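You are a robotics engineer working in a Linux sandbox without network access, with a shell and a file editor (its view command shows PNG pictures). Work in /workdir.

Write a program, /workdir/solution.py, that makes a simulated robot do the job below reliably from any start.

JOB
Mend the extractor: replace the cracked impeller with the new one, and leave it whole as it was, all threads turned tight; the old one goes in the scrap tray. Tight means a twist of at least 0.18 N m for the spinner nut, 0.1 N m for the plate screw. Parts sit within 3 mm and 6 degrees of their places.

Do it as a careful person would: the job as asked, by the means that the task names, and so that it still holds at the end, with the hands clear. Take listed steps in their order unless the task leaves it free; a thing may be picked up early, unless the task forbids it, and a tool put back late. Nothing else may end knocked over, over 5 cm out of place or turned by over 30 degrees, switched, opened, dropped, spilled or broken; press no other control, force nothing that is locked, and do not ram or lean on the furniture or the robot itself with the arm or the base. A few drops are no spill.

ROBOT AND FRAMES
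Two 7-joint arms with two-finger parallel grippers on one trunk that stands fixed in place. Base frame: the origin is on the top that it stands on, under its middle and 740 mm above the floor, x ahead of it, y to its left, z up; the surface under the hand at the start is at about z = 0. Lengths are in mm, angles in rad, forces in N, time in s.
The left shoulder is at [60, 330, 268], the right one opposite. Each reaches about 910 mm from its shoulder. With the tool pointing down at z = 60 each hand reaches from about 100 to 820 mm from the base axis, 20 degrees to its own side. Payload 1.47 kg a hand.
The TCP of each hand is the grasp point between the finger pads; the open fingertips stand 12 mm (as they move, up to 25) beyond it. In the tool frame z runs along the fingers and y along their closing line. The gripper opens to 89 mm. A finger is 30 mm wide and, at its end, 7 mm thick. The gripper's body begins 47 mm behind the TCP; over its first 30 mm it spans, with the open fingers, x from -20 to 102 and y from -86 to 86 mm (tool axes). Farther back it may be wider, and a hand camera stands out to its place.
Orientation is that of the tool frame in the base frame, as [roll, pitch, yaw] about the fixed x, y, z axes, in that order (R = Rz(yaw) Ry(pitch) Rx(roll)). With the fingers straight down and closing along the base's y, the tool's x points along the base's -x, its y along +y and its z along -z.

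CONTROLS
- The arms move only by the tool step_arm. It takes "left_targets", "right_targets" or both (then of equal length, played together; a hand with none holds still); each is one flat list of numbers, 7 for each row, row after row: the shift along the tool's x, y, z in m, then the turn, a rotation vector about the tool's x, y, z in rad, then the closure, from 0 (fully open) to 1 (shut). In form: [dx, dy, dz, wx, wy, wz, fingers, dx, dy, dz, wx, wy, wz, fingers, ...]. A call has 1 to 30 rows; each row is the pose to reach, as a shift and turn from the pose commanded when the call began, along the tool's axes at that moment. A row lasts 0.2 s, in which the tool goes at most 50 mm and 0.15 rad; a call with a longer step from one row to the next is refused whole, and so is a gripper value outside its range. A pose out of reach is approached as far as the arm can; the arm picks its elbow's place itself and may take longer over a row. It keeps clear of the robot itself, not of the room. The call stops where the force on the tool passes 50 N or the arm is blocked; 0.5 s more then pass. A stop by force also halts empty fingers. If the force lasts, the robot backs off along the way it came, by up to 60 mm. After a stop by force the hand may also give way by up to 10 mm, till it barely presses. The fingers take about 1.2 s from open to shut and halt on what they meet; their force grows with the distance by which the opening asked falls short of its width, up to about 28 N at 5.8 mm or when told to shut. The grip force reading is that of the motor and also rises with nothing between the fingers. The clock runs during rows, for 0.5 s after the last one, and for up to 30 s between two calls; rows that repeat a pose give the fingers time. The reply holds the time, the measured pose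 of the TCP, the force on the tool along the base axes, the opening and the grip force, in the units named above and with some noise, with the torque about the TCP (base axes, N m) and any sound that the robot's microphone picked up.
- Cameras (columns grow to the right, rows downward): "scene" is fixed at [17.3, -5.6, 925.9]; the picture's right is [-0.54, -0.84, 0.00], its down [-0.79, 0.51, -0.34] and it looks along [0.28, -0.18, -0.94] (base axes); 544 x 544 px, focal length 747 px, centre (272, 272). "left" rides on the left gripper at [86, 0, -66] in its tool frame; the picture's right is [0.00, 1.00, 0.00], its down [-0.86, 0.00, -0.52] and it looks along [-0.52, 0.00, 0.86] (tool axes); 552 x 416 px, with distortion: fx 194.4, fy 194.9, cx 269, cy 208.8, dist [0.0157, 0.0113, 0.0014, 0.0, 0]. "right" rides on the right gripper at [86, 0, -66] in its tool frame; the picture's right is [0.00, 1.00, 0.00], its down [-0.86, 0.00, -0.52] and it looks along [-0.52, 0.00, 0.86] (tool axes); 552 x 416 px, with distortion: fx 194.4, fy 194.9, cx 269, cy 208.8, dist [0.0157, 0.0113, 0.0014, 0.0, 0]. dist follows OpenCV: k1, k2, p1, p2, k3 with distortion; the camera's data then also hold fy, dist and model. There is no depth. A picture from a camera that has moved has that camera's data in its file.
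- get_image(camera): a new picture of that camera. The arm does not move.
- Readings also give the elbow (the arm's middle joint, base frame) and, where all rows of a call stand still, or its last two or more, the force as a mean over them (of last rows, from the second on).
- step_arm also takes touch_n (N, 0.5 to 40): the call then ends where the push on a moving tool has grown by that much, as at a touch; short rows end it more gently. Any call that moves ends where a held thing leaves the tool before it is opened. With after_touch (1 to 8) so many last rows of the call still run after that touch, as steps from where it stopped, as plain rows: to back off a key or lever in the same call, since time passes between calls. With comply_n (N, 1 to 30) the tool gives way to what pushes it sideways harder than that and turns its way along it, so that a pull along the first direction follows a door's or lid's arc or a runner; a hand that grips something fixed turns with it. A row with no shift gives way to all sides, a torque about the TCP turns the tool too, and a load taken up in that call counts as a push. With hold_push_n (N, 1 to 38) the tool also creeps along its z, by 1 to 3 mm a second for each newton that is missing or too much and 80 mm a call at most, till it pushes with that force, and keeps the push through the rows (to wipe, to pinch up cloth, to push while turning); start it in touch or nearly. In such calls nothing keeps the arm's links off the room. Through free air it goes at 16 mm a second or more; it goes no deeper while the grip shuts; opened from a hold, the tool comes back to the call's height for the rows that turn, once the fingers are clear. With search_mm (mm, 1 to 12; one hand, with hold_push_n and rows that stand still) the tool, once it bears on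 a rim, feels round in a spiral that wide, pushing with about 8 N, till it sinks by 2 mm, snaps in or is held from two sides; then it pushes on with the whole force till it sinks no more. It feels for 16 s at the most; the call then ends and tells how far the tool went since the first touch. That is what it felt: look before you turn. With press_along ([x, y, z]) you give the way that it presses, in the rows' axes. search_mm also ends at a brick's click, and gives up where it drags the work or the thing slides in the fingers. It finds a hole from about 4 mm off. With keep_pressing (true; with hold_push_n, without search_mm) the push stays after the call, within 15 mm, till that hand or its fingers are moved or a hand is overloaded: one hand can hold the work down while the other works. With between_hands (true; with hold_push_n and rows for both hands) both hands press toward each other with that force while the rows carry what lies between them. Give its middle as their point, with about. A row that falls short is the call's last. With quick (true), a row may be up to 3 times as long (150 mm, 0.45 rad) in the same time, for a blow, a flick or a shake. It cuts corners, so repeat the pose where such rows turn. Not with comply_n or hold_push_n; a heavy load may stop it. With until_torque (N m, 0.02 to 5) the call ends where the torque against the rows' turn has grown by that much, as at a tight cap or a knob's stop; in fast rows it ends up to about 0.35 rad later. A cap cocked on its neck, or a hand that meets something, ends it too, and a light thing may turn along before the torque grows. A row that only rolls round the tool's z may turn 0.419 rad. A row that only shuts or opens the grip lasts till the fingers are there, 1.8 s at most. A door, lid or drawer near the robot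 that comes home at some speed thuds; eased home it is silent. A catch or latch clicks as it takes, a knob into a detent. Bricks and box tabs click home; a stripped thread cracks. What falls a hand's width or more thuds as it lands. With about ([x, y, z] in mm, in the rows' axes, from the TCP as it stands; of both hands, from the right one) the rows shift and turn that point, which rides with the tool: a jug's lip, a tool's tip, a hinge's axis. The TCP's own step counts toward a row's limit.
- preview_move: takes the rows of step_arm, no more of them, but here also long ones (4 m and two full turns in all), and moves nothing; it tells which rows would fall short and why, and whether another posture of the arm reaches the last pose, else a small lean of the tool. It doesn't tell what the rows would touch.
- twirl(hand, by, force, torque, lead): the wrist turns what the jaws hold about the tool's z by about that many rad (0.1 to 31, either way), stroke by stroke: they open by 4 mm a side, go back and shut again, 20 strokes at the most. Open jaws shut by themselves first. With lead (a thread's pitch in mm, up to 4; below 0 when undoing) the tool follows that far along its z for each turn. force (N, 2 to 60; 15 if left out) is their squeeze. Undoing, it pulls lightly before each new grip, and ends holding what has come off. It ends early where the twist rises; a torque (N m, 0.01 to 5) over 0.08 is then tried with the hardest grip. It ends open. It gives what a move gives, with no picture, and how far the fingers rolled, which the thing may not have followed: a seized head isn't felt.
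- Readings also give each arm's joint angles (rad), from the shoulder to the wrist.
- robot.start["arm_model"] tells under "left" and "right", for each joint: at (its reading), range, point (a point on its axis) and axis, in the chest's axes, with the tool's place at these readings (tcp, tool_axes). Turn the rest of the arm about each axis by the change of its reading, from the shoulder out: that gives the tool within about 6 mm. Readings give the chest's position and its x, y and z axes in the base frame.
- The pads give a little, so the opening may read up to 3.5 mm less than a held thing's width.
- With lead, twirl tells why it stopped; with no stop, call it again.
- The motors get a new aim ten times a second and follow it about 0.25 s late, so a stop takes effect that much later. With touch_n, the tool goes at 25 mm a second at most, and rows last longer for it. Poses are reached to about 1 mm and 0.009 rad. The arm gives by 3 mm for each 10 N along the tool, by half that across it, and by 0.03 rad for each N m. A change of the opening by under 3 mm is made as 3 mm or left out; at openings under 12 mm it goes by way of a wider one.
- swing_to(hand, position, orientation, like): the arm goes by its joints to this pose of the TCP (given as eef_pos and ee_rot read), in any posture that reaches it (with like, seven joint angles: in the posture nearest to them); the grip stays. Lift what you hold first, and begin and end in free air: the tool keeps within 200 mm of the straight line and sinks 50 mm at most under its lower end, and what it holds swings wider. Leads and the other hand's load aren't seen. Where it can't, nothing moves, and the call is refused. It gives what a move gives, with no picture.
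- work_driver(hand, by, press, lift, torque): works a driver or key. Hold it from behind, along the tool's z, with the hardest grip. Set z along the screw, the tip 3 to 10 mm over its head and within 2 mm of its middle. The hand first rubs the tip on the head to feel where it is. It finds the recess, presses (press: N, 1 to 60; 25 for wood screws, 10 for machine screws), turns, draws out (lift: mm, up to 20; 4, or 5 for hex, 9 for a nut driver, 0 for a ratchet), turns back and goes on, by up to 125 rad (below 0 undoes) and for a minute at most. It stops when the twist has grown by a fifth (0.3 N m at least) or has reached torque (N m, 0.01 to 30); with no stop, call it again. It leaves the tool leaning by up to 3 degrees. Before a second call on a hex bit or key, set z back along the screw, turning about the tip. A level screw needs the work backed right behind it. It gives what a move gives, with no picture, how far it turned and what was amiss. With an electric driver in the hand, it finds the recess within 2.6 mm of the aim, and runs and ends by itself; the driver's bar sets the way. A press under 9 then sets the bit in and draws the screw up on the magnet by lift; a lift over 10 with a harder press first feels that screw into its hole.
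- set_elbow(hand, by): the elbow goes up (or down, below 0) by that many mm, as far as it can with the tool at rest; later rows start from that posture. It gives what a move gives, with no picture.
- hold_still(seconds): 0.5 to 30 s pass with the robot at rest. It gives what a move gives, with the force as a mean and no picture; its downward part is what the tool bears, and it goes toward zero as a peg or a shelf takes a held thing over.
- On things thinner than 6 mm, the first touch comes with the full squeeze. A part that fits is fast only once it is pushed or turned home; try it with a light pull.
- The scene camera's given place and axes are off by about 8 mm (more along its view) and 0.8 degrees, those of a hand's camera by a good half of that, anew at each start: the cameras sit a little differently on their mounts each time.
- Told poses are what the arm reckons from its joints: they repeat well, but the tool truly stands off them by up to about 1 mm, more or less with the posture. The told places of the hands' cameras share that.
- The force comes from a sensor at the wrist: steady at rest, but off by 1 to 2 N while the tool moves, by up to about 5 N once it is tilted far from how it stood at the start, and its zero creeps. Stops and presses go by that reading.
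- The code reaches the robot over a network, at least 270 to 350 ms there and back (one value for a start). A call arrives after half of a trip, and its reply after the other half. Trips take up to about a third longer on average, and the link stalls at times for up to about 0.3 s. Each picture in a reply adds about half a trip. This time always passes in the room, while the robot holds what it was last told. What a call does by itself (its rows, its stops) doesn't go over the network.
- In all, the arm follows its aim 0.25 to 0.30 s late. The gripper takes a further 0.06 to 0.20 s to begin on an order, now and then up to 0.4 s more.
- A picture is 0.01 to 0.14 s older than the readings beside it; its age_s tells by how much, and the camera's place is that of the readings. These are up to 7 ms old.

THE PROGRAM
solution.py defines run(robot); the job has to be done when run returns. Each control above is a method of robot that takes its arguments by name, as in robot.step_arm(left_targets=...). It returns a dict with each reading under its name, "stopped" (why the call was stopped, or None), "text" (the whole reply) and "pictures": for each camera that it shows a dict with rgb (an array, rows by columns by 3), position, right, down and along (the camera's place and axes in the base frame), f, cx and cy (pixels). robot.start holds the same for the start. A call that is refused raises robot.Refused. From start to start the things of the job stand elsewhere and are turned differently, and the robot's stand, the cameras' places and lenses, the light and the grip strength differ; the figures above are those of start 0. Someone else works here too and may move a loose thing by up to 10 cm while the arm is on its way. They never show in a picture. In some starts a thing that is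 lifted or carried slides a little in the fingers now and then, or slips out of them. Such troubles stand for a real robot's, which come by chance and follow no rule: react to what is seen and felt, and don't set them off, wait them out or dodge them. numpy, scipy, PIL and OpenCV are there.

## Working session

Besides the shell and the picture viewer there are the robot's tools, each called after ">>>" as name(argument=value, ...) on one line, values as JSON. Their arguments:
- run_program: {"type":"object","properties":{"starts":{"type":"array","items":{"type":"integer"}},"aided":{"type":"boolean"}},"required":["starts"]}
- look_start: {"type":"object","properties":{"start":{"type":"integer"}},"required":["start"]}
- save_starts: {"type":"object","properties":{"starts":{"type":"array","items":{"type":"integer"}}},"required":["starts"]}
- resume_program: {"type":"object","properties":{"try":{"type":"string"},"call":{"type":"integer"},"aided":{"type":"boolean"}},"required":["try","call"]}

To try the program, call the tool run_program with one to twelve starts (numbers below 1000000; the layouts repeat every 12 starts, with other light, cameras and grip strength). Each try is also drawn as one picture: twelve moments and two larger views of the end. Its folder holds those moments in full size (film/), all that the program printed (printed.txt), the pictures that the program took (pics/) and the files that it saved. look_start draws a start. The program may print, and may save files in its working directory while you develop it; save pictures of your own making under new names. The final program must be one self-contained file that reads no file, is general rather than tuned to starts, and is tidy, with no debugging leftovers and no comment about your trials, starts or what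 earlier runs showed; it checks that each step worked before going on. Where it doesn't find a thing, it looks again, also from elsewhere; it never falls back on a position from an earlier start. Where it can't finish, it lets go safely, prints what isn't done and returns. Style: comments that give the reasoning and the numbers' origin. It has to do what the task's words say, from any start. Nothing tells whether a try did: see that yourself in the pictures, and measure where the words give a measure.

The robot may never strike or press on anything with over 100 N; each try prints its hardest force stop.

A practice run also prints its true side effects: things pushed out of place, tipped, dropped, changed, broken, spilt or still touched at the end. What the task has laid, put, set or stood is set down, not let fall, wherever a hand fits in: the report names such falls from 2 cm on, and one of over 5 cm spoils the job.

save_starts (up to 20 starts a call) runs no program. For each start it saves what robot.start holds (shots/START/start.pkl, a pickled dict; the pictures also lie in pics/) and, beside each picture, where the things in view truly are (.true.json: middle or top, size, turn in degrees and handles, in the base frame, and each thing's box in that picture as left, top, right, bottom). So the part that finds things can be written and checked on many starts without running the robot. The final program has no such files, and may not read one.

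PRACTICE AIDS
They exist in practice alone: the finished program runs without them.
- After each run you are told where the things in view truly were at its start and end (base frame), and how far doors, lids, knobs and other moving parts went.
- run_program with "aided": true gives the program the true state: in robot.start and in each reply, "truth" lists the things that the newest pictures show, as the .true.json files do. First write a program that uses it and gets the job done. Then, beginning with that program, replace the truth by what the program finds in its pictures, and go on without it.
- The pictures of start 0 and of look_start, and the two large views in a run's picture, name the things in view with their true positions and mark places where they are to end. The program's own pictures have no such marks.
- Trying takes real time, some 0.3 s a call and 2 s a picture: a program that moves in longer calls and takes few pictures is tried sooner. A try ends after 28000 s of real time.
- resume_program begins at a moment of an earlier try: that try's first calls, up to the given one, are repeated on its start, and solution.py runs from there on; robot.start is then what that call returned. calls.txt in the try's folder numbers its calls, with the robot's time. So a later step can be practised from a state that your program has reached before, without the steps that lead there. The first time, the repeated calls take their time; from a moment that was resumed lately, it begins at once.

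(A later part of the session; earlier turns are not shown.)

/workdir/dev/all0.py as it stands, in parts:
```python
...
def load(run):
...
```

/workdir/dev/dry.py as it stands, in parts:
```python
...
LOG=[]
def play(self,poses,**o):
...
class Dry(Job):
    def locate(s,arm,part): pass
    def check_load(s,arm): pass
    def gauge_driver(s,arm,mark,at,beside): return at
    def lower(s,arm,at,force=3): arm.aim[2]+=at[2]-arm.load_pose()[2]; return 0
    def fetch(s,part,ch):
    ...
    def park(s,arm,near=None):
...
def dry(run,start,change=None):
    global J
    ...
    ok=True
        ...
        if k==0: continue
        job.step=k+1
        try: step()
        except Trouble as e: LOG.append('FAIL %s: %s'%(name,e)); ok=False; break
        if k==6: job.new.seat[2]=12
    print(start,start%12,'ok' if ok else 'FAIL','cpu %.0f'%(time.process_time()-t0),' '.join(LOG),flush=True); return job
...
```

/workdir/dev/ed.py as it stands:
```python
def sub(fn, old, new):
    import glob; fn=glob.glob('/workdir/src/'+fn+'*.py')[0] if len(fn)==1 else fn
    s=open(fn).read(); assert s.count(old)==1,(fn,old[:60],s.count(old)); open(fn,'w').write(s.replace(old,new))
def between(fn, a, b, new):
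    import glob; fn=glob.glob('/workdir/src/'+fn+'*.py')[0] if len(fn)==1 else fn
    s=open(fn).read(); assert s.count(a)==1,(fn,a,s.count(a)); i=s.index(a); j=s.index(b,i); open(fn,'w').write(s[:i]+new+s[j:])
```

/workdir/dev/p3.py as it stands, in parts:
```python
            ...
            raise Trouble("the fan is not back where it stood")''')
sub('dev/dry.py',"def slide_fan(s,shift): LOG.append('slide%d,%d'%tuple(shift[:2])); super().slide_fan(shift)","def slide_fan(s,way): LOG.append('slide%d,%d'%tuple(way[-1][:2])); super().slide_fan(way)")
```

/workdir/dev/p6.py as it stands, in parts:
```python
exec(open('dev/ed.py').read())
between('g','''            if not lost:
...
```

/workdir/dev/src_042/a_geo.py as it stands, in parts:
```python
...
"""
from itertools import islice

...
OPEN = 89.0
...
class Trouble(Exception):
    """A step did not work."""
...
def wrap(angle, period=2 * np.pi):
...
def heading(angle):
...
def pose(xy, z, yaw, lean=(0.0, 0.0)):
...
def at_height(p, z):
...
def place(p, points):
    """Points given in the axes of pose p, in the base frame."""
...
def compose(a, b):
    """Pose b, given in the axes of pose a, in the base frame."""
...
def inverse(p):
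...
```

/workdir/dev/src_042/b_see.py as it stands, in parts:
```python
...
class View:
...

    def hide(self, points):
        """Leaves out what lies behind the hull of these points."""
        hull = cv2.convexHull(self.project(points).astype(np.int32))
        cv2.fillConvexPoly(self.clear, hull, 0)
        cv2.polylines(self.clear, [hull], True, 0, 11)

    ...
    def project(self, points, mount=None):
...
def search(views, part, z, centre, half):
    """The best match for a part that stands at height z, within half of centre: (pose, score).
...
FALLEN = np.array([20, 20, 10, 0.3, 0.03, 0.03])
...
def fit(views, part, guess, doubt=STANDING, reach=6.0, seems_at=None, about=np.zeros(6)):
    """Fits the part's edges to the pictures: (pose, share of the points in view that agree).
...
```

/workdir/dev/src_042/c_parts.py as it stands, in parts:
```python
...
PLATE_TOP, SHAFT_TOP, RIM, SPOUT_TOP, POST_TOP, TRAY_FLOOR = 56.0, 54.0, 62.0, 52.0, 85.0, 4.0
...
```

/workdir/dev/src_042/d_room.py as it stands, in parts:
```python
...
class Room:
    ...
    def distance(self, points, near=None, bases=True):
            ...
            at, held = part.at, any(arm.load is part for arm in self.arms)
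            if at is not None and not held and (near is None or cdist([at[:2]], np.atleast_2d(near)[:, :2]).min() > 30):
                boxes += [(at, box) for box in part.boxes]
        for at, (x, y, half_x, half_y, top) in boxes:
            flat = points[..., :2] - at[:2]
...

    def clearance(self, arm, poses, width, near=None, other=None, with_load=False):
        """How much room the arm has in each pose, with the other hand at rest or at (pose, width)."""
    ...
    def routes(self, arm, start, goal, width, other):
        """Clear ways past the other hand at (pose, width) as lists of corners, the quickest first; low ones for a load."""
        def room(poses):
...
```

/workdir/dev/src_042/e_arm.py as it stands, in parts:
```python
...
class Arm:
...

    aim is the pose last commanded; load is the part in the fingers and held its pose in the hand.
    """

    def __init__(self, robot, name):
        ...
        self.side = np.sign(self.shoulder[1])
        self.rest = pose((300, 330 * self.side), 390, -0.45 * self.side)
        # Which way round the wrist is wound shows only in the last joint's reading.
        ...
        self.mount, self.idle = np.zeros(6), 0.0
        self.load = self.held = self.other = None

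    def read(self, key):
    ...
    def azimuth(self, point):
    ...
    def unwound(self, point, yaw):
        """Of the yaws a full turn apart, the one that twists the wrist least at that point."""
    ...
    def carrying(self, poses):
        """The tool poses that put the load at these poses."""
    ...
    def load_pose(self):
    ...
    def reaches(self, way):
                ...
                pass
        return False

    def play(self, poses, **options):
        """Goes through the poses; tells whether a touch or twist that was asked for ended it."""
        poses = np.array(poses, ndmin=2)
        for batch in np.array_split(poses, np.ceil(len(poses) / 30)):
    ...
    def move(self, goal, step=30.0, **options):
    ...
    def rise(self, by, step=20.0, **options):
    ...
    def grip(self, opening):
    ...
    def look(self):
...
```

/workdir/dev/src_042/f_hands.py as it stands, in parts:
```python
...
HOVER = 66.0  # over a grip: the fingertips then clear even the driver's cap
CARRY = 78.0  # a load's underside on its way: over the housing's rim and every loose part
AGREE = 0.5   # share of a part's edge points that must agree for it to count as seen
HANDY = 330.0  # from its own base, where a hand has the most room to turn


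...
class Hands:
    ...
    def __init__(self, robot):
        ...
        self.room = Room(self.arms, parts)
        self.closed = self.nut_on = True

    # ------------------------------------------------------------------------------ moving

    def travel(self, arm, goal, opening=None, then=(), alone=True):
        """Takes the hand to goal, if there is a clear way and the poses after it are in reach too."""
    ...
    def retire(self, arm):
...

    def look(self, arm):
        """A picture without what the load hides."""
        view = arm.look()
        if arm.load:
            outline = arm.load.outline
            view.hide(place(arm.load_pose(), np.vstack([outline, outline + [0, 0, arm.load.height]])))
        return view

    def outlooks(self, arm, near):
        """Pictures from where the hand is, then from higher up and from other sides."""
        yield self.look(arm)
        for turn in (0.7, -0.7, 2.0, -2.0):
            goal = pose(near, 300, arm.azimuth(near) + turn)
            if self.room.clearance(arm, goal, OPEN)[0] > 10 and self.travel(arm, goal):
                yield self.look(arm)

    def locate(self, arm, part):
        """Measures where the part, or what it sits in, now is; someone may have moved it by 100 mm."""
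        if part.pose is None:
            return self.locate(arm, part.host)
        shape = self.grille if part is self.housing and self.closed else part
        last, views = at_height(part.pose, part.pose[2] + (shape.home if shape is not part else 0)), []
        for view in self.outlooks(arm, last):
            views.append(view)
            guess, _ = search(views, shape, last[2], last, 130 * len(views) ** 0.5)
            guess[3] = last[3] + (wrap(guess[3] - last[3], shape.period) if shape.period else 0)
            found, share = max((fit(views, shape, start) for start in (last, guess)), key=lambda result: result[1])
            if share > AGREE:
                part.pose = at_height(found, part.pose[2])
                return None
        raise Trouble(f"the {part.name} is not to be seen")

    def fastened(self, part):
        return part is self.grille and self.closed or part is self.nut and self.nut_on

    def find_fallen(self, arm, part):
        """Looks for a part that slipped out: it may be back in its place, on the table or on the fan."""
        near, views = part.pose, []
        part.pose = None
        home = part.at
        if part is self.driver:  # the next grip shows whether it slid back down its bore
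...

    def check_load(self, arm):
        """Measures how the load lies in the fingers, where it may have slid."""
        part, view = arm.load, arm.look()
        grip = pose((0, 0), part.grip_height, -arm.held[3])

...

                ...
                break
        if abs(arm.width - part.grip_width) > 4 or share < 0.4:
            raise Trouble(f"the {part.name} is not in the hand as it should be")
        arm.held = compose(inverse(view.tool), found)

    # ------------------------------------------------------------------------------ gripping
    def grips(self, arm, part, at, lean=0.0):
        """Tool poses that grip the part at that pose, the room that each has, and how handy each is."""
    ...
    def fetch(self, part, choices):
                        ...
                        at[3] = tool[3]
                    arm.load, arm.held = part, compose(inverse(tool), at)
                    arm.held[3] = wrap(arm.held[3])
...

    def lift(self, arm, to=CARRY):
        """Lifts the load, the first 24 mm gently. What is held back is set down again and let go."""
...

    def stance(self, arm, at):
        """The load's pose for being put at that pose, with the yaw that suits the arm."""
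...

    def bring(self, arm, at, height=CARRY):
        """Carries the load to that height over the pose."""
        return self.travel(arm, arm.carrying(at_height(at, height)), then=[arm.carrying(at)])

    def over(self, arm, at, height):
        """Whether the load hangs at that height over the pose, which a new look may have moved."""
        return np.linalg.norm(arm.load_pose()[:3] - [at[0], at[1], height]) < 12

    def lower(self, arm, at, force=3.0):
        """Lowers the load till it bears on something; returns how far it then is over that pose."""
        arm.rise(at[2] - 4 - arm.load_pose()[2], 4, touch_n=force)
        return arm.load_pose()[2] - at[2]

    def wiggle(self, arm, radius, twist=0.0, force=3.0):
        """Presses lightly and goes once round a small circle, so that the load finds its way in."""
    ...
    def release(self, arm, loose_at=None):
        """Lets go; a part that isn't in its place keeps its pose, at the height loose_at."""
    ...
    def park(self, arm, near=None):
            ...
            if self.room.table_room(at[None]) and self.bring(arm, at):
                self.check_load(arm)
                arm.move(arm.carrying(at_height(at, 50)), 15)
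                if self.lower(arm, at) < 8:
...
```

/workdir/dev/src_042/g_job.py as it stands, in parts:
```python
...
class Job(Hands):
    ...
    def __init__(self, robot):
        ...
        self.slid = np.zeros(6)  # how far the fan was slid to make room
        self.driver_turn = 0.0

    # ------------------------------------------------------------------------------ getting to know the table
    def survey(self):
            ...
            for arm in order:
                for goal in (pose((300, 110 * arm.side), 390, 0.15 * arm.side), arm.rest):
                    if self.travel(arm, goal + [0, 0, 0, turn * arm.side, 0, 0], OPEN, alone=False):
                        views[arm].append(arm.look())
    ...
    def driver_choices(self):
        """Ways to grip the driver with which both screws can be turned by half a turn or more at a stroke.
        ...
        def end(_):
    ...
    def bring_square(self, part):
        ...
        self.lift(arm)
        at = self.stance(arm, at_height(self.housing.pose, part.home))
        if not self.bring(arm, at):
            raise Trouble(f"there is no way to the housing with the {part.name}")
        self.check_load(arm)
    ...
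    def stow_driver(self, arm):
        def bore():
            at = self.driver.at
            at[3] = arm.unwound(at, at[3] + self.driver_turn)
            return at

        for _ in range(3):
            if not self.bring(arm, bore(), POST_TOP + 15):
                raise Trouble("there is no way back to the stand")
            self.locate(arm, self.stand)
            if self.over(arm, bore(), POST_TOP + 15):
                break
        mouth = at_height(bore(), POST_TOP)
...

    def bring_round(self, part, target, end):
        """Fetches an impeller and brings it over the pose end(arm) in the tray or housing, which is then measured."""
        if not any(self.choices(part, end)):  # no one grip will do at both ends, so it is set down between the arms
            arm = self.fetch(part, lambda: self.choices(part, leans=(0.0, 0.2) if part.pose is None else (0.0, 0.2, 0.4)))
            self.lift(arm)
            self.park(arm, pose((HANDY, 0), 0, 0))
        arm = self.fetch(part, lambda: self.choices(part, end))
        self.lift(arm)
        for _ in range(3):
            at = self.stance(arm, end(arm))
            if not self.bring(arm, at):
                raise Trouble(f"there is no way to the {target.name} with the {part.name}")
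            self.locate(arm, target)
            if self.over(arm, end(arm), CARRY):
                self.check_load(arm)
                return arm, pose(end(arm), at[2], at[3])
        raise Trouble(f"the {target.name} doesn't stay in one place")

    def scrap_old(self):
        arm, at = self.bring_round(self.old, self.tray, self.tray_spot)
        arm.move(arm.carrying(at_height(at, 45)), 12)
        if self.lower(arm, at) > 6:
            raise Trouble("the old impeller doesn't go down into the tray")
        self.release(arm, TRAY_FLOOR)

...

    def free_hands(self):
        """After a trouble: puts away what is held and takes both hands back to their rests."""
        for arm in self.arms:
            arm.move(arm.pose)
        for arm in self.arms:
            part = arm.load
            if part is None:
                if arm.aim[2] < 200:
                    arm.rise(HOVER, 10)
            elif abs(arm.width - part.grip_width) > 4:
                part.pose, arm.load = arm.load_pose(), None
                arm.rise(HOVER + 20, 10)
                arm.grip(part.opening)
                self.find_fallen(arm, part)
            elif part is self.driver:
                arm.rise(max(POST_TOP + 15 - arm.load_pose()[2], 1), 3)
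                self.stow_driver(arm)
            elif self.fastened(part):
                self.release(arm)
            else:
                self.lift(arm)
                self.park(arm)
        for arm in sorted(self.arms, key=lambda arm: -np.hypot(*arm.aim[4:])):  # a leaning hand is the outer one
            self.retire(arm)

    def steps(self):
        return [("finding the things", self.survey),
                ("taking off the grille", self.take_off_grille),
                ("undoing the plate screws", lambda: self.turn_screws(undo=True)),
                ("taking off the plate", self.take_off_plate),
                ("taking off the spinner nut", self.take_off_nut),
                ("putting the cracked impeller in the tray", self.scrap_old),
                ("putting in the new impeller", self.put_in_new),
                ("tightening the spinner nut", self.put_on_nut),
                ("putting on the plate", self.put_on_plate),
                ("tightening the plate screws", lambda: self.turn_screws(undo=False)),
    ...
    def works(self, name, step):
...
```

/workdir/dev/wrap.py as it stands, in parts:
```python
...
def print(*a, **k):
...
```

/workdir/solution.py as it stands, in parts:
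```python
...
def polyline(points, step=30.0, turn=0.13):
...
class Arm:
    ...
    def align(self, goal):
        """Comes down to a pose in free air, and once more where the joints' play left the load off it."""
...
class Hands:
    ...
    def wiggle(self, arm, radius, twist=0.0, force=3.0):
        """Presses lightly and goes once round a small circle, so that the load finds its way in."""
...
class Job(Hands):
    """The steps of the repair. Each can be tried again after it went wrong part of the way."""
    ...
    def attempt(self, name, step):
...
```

```bash
cd /workdir; cat > /tmp/e3.py <<'EOF'
exec(open('dev/ed.py').read())
sub('e', "self.rest = pose((300, 330 * self.side), 390, -0.45 * self.side)", "self.rest = pose((310, 330 * self.side), 470, -0.45 * self.side)  # the other wrist passes under it")
sub('e', "self.load = self.held = self.other = None", "self.load = self.held = self.taken_at = self.other = None")
sub('e', "aim is the pose last commanded; load is the part in the fingers and held its pose in the hand.", "aim is the pose last commanded; load is the part in the fingers, held its pose in the hand, and\n    taken_at where it was gripped.")
sub('g', "for goal in (pose((300, 110 * arm.side), 390, 0.15 * arm.side), arm.rest):", "for y, yaw in ((110, 0.15), (330, -0.45)):")
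sub('g', "if self.travel(arm, goal + [0, 0, 0, turn * arm.side, 0, 0], OPEN, alone=False):", "if self.travel(arm, pose((300, y * arm.side), 390, (yaw + turn) * arm.side), OPEN, alone=False):")
sub('d', '''            if at is not None and not held and (near is None or cdist([at[:2]], np.atleast_2d(near)[:, :2]).min() > 30):
                boxes += [(at, box) for box in part.boxes]
''', '''            if at is None or held:
                continue
            if near is None or cdist([at[:2]], np.atleast_2d(near)[:, :2]).min() > max(0.7 * part.half[0], 30):
                boxes += [(at, box) for box in part.boxes]
''')
sub('b', '''    def hide(self, points):
        """Leaves out what lies behind the hull of these points."""
        hull = cv2.convexHull(self.project(points).astype(np.int32))
''', '''    def hide(self, part, at):
        """Leaves out the part at that pose, and what lies behind it."""
        points = place(at, np.vstack([part.outline, part.outline + [0, 0, part.height]]))
        hull = cv2.convexHull(self.project(points).astype(np.int32))
''')
sub('f', '''AGREE = 0.5   # share of a part's edge points that must agree for it to count as seen
''', '''AGREE = 0.5   # share of a part's edge points that must agree for it to count as seen
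SURE = 0.7    # and for one picture to prove that it has moved: two sides of four fit in a wrong place too
''')
sub('f', '''        self.closed = self.nut_on = True
''', '''        self.closed = self.nut_on = True
        self.fallen = None  # (arm, part, where it was missed) until that part is found again
''')
between('f', '    def look(self, arm):', '    def check_load(self, arm):', '''    def look(self, arm):
        view = arm.look()
        if arm.load:
            view.hide(arm.load, arm.load_pose())
        return view

    def outlooks(self, arm, *spots):
        """Pictures from where the hand is, then of the spots from higher up, other sides and the other hand."""
        yield self.look(arm)
        for arm in [arm] if arm.load else [arm, arm.other]:
            for turn, spot in product((0.7, -0.7, 2.0, -2.0), spots):
                yaw = arm.azimuth(spot) + turn  # the camera looks back, from 190 ahead of the TCP to 280 behind
                goals = [pose(spot[:2] + ahead * heading(yaw), 300, yaw) for ahead in (60, 140, -40, -120)]
                if any(self.room.clearance(arm, goal, OPEN)[0] > 10 and self.travel(arm, goal) for goal in goals):
                    yield self.look(arm)

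    def locate(self, arm, part):
        """Measures where the part, or what it sits in, now is; someone may have moved it by 100 mm."""
        if part.pose is None:
            return self.locate(arm, part.host)
        shape = self.grille if part is self.housing and self.closed else part
        last, views = at_height(part.pose, part.pose[2] + (shape.home if shape is not part else 0)), []
        for view in self.outlooks(arm, last):
            views.append(view)
            guess, _ = search(views, shape, last[2], last, 130 * min(len(views), 4) ** 0.5)
            guess[3] = last[3] + (wrap(guess[3] - last[3], shape.period) if shape.period else 0)
            found, share = max((fit(views, shape, start) for start in (last, guess)), key=lambda result: result[1])
            if share > (AGREE if len(views) > 1 or np.linalg.norm((found - last)[:2]) < 4 else SURE):
                part.pose = at_height(found, part.pose[2])
                return None
        raise Trouble(f"the {part.name} is not to be seen")

    def fastened(self, part):
        return part is self.grille and self.closed or part is self.nut and self.nut_on

    def find_fallen(self, arm, part, missed):
        """Looks for a part that slipped out on its way: it may be back in its place, on the table or on the fan."""
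        part.pose = None
        home, way = part.at, missed - arm.taken_at
        if part is self.driver:  # the next grip shows whether it slid back down its bore
            if np.hypot(*(missed - home)[:2]) > 5:
                raise Trouble("the driver has fallen over")
            return
        part.pose = pose(missed, 0, missed[3])
        spots, views = [missed, arm.taken_at] if np.hypot(*way[:2]) > 100 else [missed], []
        for view in self.outlooks(arm, *spots):
            for other in (self.grille, self.plate, self.nut, self.old, self.new):
                if other.aside and other is not part:
                    view.hide(other, other.pose)
            views.append(view)
            if len(views) <= len(spots):  # it takes two pictures to tell the height
                continue
            half = np.abs(way[:2]) / 2 + 90 + 20 * len(views)
            guesses = [search(views, part, z, missed - way / 2, half)[0] for z in (0, home[2], SHAFT_TOP, RIM)]
            found, share = max((fit(views, part, guess, FALLEN) for guess in guesses), key=lambda result: result[1])
            seated, seated_share = fit(views, part, home)
            back = seated_share > max(share - 0.1, AGREE) and np.linalg.norm((seated - home)[:3]) < 4
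            if back and (self.fastened(part) or part not in (self.grille, self.nut)):
                part.pose = None
                return
            if share > AGREE:
                found[3] = missed[3] + (wrap(found[3] - missed[3], part.period) if part.period else 0)
                part.pose = pose(found, 0, found[3]) if found[2] < 6 else found
                return
        raise Trouble(f"the {part.name} fell and is not to be seen")

''')
sub('a', "from itertools import islice", "from itertools import islice, product")
sub('f', '''    def check_load(self, arm):
        """Measures how the load lies in the fingers, where it may have slid."""
''', '''    def check_load(self, arm, exact=True):
        """Measures how the load lies in the fingers, where it may have slid; only an exact job needs to see it."""
''')
sub('f', '''        if abs(arm.width - part.grip_width) > 4 or share < 0.4:
            raise Trouble(f"the {part.name} is not in the hand as it should be")
        arm.held = compose(inverse(view.tool), found)
''', '''        if abs(arm.width - part.grip_width) > 4 or exact and share < 0.4:
            raise Trouble(f"the {part.name} is not in the hand as it should be")
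        if share >= 0.4:
            arm.held = compose(inverse(view.tool), found)
''')
sub('f', '''                self.check_load(arm)
                arm.move(arm.carrying(at_height(at, 50)), 15)''', '''                self.check_load(arm, exact=False)
                arm.move(arm.carrying(at_height(at, 50)), 15)''')
sub('f', "arm.load, arm.held = part, compose(inverse(tool), at)", "arm.load, arm.held, arm.taken_at = part, compose(inverse(tool), at), at")
between('f', '    def stance(self, arm, at):', '    def over(self, arm, at, height):', '''    def bring(self, arm, at, height=CARRY):
        """Carries the load to that height over the pose."""
        return self.travel(arm, arm.carrying(at_height(at, height)), then=[arm.carrying(at)])

    def bring_handily(self, arm, at):
        """Carries the load over the pose, with a yaw that suits the arm; returns that pose, or None."""
        if arm.load.period:
            yaws = [arm.unwound(at, at[3] - arm.held[3]) + arm.held[3]]
        else:
            tools, _, merit = self.grips(arm, arm.load, at, -arm.held[4])
            yaws = tools[np.argsort(-merit)[:5], 3]
        return next((goal for goal in (pose(at, at[2], yaw) for yaw in yaws) if self.bring(arm, goal)), None)

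''')
sub('g', '''        at = self.stance(arm, at_height(self.housing.pose, part.home))
        if not self.bring(arm, at):
''', '''        at = self.bring_handily(arm, at_height(self.housing.pose, part.home))
        if at is None:
''')
between('g', '    def bring_round(self, part, target, end):', '    def scrap_old(self):', '''    def bring_round(self, part, target, end):
        """Fetches an impeller and brings it over the pose end(arm) in the tray or housing, which is then measured."""
        def choices():
            return (way for way in self.choices(part, end) if self.barred != (way[0], part))

        if not any(choices()):  # no one grip will do at both ends, so it is set down between the arms
            arm = self.fetch(part, lambda: self.choices(part, leans=(0.0, 0.2, 0.4) if part.aside else (0.0, 0.2)))
            self.lift(arm)
            self.park(arm, pose((HANDY, 0), 0, 0))
            self.barred = self.barred if any(choices()) else None
        arm = self.fetch(part, choices)
        self.lift(arm)
        for _ in range(3):
            at = self.bring_handily(arm, end(arm))
            if at is None:
                self.barred = arm, part
                raise Trouble(f"there is no way to the {target.name} with the {part.name}")
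            self.locate(arm, target)
            if self.over(arm, end(arm), CARRY):
                self.check_load(arm, exact=target is self.housing)
                return arm, pose(end(arm), at[2], at[3])
        raise Trouble(f"the {target.name} doesn't stay in one place")

''')
sub('g', '''        self.driver_turn = 0.0
''', '''        self.driver_turn = 0.0  # the hand's yaw on the driver, from the stand's
        self.barred = None  # (arm, part) where that arm found no way to the part's place
''')
sub('g', '''        def bore():
            at = self.driver.at
            at[3] = arm.unwound(at, at[3] + self.driver_turn)
            return at

        for _ in range(3):
            if not self.bring(arm, bore(), POST_TOP + 15):
                raise Trouble("there is no way back to the stand")
''', '''        def bore():
            at = self.driver.at
            return pose(at, at[2], arm.unwound(at, at[3] + self.driver_turn + aside))

        for _ in range(3):
            for aside in (0, 0.3, -0.3):
                if self.bring(arm, bore(), POST_TOP + 15):
                    break
            else:
                raise Trouble("there is no way back to the stand")
''')
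between('g', '    def free_hands(self):', '    def steps(self):', '''    def free_hands(self):
        """After a trouble: puts away what is held and takes both hands back to their rests."""
        for arm in self.arms:
            arm.move(arm.pose)
        for arm in self.arms:
            part = arm.load
            if part is None:
                if arm.aim[2] < 200:
                    arm.rise(HOVER, 10)
            elif abs(arm.width - part.grip_width) > 4:
                self.fallen, arm.load = (arm, part, arm.load_pose()), None
                arm.grip(part.opening)
                arm.rise(HOVER + 20, 10)
            elif part is self.driver:
                arm.rise(max(POST_TOP + 15 - arm.load_pose()[2], 1), 3)
                self.stow_driver(arm)
            elif self.fastened(part):
                self.release(arm)
            else:
                self.lift(arm)
                self.park(arm)
        if self.fallen:
            self.find_fallen(*self.fallen)
            self.fallen = None
        for arm in sorted(self.arms, key=lambda arm: -np.hypot(*arm.aim[4:])):  # a leaning hand is the outer one
            self.retire(arm)

    def let_go(self):
        """The last resort: sets down what is still held right where it is."""
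        for arm in self.arms:
            if arm.load:
                self.lower(arm, pose((0, 0), 0, 0))
                self.release(arm, 0)

''')
sub('g', '''                break
        return False


def run(robot):''', '''                self.works("letting go", self.let_go)
                break
        return False


def run(robot):''')
sub('f', '''    def lower(self, arm, at, force=3.0):
        """Lowers the load till it bears on something; returns how far it then is over that pose."""
        arm.rise(at[2] - 4 - arm.load_pose()[2], 4, touch_n=force)
''', '''    def lower(self, arm, at, force=3.0, step=4.0):
        """Lowers the load till it bears on something; returns how far it then is over that pose."""
        arm.rise(at[2] - 4 - arm.load_pose()[2], step, touch_n=force)
''')
sub('dev/dry.py', "def check_load(s,arm): pass", "def check_load(s,arm,exact=True): pass")
sub('dev/dry.py', "def lower(s,arm,at,force=3):", "def lower(s,arm,at,force=3,step=4):")
EOF
python3 /tmp/e3.py && ./build.sh 99 && (python3 dev/dry.py 42 96 97 98 99 100 101 & python3 dev/dry.py 42 102 103 104 105 106 107; wait)
```

```text
96 0 ok cpu 5 gri:l @320,160 dri:r q3 q3 pla:l @400,360 nut:r @340,-60 old:l(0.12) new:l nut:l pla:l dri:r q3 q3 gri:l
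102 6 ok cpu 6 gri:r @360,200 dri:r(0.15) q3 q3 pla:r @360,-500 nut:r @180,120 old:l new:r nut:r pla:r dri:r(0.15) q3 q3 gri:r
97 1 ok cpu 5 gri:r @420,-600 dri:r(0.15) q3 q3 pla:l @320,260 nut:l @280,-220 old:r(0.12) new:r(0.12) nut:l pla:l dri:r(0.15) q3 q3 gri:r
103 7 ok cpu 9 slide100,-40 gri:l(0.20) gri:l @280,440 dri:l q3 q3 pla:l @480,420 nut:l @200,-220 old:r new:r nut:l pla:l dri:l q3 q3 gri:l slide-100,40 gri:l(0.20)
98 2 FAIL cpu 5 gri:r @240,260 FAIL undoing the plate screws: no hand can reach the driver
104 8 ok cpu 6 gri:r @140,140 dri:r q3 q3 pla:r @400,-520 nut:r @300,-260 old:r(0.12) new:l nut:r pla:r dri:r q3 q3 gri:r
99 3 ok cpu 6 gri:r @400,80 dri:r(0.30) q2 q3 pla:l @300,300 nut:l @320,-220 old:r(0.12) new:l nut:l pla:l dri:r(0.30) q2 q3 gri:r
105 9 ok cpu 5 gri:l @380,480 dri:l q3 q3 pla:l @100,580 nut:l @320,200 old:l new:l(0.22) nut:l pla:l dri:l q3 q3 gri:l
100 4 ok cpu 7 gri:r @300,160 dri:l q3 q3 pla:l @200,540 nut:r @340,-220 old:r(0.12) new:r(0.22) nut:r pla:l dri:l q3 q3 gri:l
101 5 ok cpu 5 gri:l @300,180 dri:r q3 q3 pla:r @400,-520 nut:r @260,-560 old:l new:r nut:r pla:r dri:r q3 q3 gri:r
106 10 ok cpu 8 slide80,0 gri:r(0.20) gri:l @300,80 dri:r(0.30) q2 q3 pla:l @300,300 nut:l @440,80 old:l new:l nut:l pla:l dri:r(0.30) q2 q3 gri:l slide-80,0 gri:r(0.20)
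107 11 ok cpu 5 gri:r @220,180 dri:r(0.15) q2 q3 pla:l @400,320 nut:l @300,-20 old:r(0.12) new:l nut:l pla:l dri:r(0.15) q2 q3 gri:r
```

```bash
cd /workdir; cat > /tmp/d1.py <<'EOF'
import sys; sys.path.insert(0,'/workdir/dev')
import dry; from dry import *
job=dry(42,98)
print(job.driver.at, job.room.easel, job.room.walls)
for arm,tool in job.driver_choices():
    hover=at_height(tool,tool[2]+66)
    print(arm.name,tool, arm.aim, job.room.clearance(arm,[tool,hover,arm.aim],55), [len(w) for w in islice(job.room.routes(arm,arm.aim,hover,62,(arm.other.aim,arm.other.width)),3)], arm.other.aim)
EOF
python3 /tmp/d1.py; grep -A3 "== STEP 2" runs/042_start98/log.txt | cut -c1-150; grep -B2 "== STEP 2" runs/042_start98/log.txt | cut -c1-150
```

```text
98 2 FAIL cpu 5 gri:r @240,260 FAIL undoing the plate screws: no hand can reach the driver
[ 113.9  -424.32   12.     -1.6     0.      0.  ] [365.    30.     0.     6.24   0.     0.  ] (np.float64(-755.0), np.float64(580.0), np.float64(645.0))
right [ 113.9  -424.32  187.6    -1.6    -0.01   -0.3 ] [240.   260.   109.     1.27   0.     0.  ] [-4.5  14.34 54.78] [] [310.   330.   470.    -0.45   0.     0.  ]
right [ 113.9  -424.32  189.4    -1.6    -0.01   -0.45] [240.   260.   109.     1.27   0.     0.  ] [-4.5  13.38 54.78] [] [310.   330.   470.    -0.45   0.     0.  ]
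== STEP 2 undoing the plate screws at call 72 cpu 18
  #74 t136 l travel n10  (300.4 330.3 390.2 y-25.5 l0.0,0.0) F[0.  0.  0.3] Mz-0.01 w62.1 J-44/-3/126  
  #76 t141 r travel n17  (113.8 -423.6 253.6 y-91.5 l-0.5,-17.3) F[-0.3 -0.6 -0.3] Mz0.00 w54.4 J-70/-19/155  
    search stand (85.6 -453.6 0.0 y89.4 l0.0,0.0) 0.60
  #71 t131 l grip n1  (300.0 358.8 42.9 y35.7 l-0.0,-0.1) F[-0.1 -0.1  0.3] Mz-0.01 w62.1 J-21/6/174  
  #72 t133 l release n5  (298.7 358.4 109.6 y35.7 l-0.1,-0.1) F[0.  0.  0.3] Mz0.01 w62.4 J-38/5/170  
== STEP 2 undoing the plate screws at call 72 cpu 18
```

```bash
cd /workdir; cat > /tmp/e4.py <<'EOF'
exec(open('dev/ed.py').read())
sub('dev/dry.py', '''        try: step()
        except Trouble as e: LOG.append('FAIL %s: %s'%(name,e)); ok=False; break
''', '''        if not job.attempt(name,step): ok=False; break
''')
EOF
python3 /tmp/e4.py; python3 dev/dry.py 42 98
cat > dev/x_seat.py <<'EOF'

def xseat(job):
    robot = job.arms[0].robot
    rng = np.random.default_rng(int(abs(job.housing.pose[:2]).sum()))
    arm = job.fetch(job.plate, lambda: job.choices(job.plate, lambda _: at_height(job.housing.pose, 52)))
    def T(tag):
        r = robot.get_image(camera="scene"); tr = list(r["truth"]); r = robot.get_image(camera=arm.name); tr += r["truth"]
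        sc = {tuple(t["centre"]): t["tilt"] for t in tr if t["name"] == "plate screw"}
        pl = [(t["centre"], t["tilt"], t["foot_top_z"]) for t in tr if t["name"] == "inlet plate"][:1]
        print("X", tag, "screws", [(c[2], t) for c, t in sc.items()], "plate", pl)
        return max(list(sc.values()) + [0])
    def S(tag):
        print("X   %-8s z %.1f aim %.1f F %s Mz %.2f" % (tag, arm.load_pose()[2], compose(arm.aim, arm.held)[2], np.round(arm.read("ft_force"), 1), arm.read("moment")[2]))
    def relax():
        p = arm.pose; arm.move(pose(p, arm.aim[2], p[3], arm.aim[4:]))
    def circle(radius, depth):
        angles = np.linspace(0, 2 * np.pi, 17); steps = np.zeros((17, 6))
        steps[:, :2], steps[:, 3] = heading(angles).T, 0.010 * np.sin(3 * angles)
        mid = at_height(arm.aim, arm.pose[2] - depth)
        arm.play(polyline([arm.aim, mid, *arm.carrying(compose(mid, arm.held) + radius * steps), mid, mid], turn=0.14))
    def old(at):
        arm.align(arm.carrying(at_height(at, RIM + 4)))
        for radius in (1.0, 1.5, 2.2, 3.0, 0):
            d = job.lower(arm, at); S("lower")
            if d < 2.5 or not radius: return d < 2.5
            job.wiggle(arm, radius, 0.014); S("wiggle")
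    def gentle(at):
        arm.align(arm.carrying(at_height(at, RIM + 3)))
        for radius in (1.0, 1.5, 2.2, 3.0, 0):
            d = job.lower(arm, at, 2.5, 1.0); S("lower")
            if d < 1.5 or not radius: return d < 2.5
            circle(radius if d > 7.5 else 0.5, 1.5); S("circle"); relax()
    def fine(at):
        arm.align(arm.carrying(at_height(at, RIM + 2)))
        for n in range(14):
            arm.rise(-1.0); S("step")
            if arm.push > 5: break
        arm.rise(RIM + 5 - arm.load_pose()[2], 2.5)
        return gentle(at)
    at = at_height(job.housing.pose, 52); at[3] = compose(arm.aim, arm.held)[3]
    T("first")
    rough = int(abs(job.housing.pose[0])) % 3 == 0
    for trial in range(15):
        if arm.rise(RIM + 10 - arm.load_pose()[2], 2.5, touch_n=7): S("STUCK"); T("stuck"); break
        off = np.r_[rng.normal(0, 0.9, 2), 0, rng.normal(0, 0.006), 0, 0]
        way = fine if trial < 2 else old if trial >= (5 if rough else 10) else gentle
        print("X trial", trial, way.__name__, np.round(off[:4] * [1, 1, 1, 57.3], 1))
        ok = way(at + off); arm.grip(89)
        tilt = T("after %s %s" % (way.__name__, ok))
        job.locate(arm, job.housing) if False else None
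        p = arm.load_pose(); tool = pose(arm.pose, 72.5, arm.pose[3]); arm.move(tool); arm.grip(0); relax()
        at = pose(arm.pose, 52, arm.pose[3] + arm.held[3]); arm.held = compose(inverse(arm.pose), at)
        if trial % 4 == 3 or not ok:
            arm.grip(89); arm.load = None; arm.rise(HOVER, 15)
            arm = job.fetch(job.plate, lambda: job.choices(job.plate, lambda _: at_height(job.housing.pose, 52)))
            at = at_height(job.housing.pose, 52); at[3] = compose(arm.aim, arm.held)[3]
        if tilt > 12:
            arm.rise(8.5, 1.0); T("lifted 8.5"); job.lower(arm, at, 2.5, 1.0)
            if T("down again") > 12:
                arm.rise(20, 2.5); arm.play([arm.aim + [3 * (-1) ** k, 3 * (-1) ** (k // 2), 0, 0, 0, 0] for k in range(12)] + [arm.aim])
                if T("shaken") > 12: break
    arm.grip(89); arm.load = None; arm.rise(HOVER, 15)
_steps = Job.steps
def steps(self):
    s = _steps(self); return s[:3] + [("xseat", lambda: xseat(self))]
Job.steps = steps
_attempt = Job.attempt
Job.attempt = lambda self, name, step: self.works(name, step) if name == "xseat" else _attempt(self, name, step)
EOF
./build.sh 99; cat dev/x_seat.py >> solution.py; python3 -c "import ast;ast.parse(open('/workdir/solution.py').read())"
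```

```text
While undoing the plate screws: no hand can reach the driver.
98 2 ok cpu 7 gri:r @240,260 dri:r(0.30) q3 q3 pla:r @500,-380 nut:r @300,0 old:r new:r nut:r pla:r dri:r(0.30) q3 q3 gri:r
```

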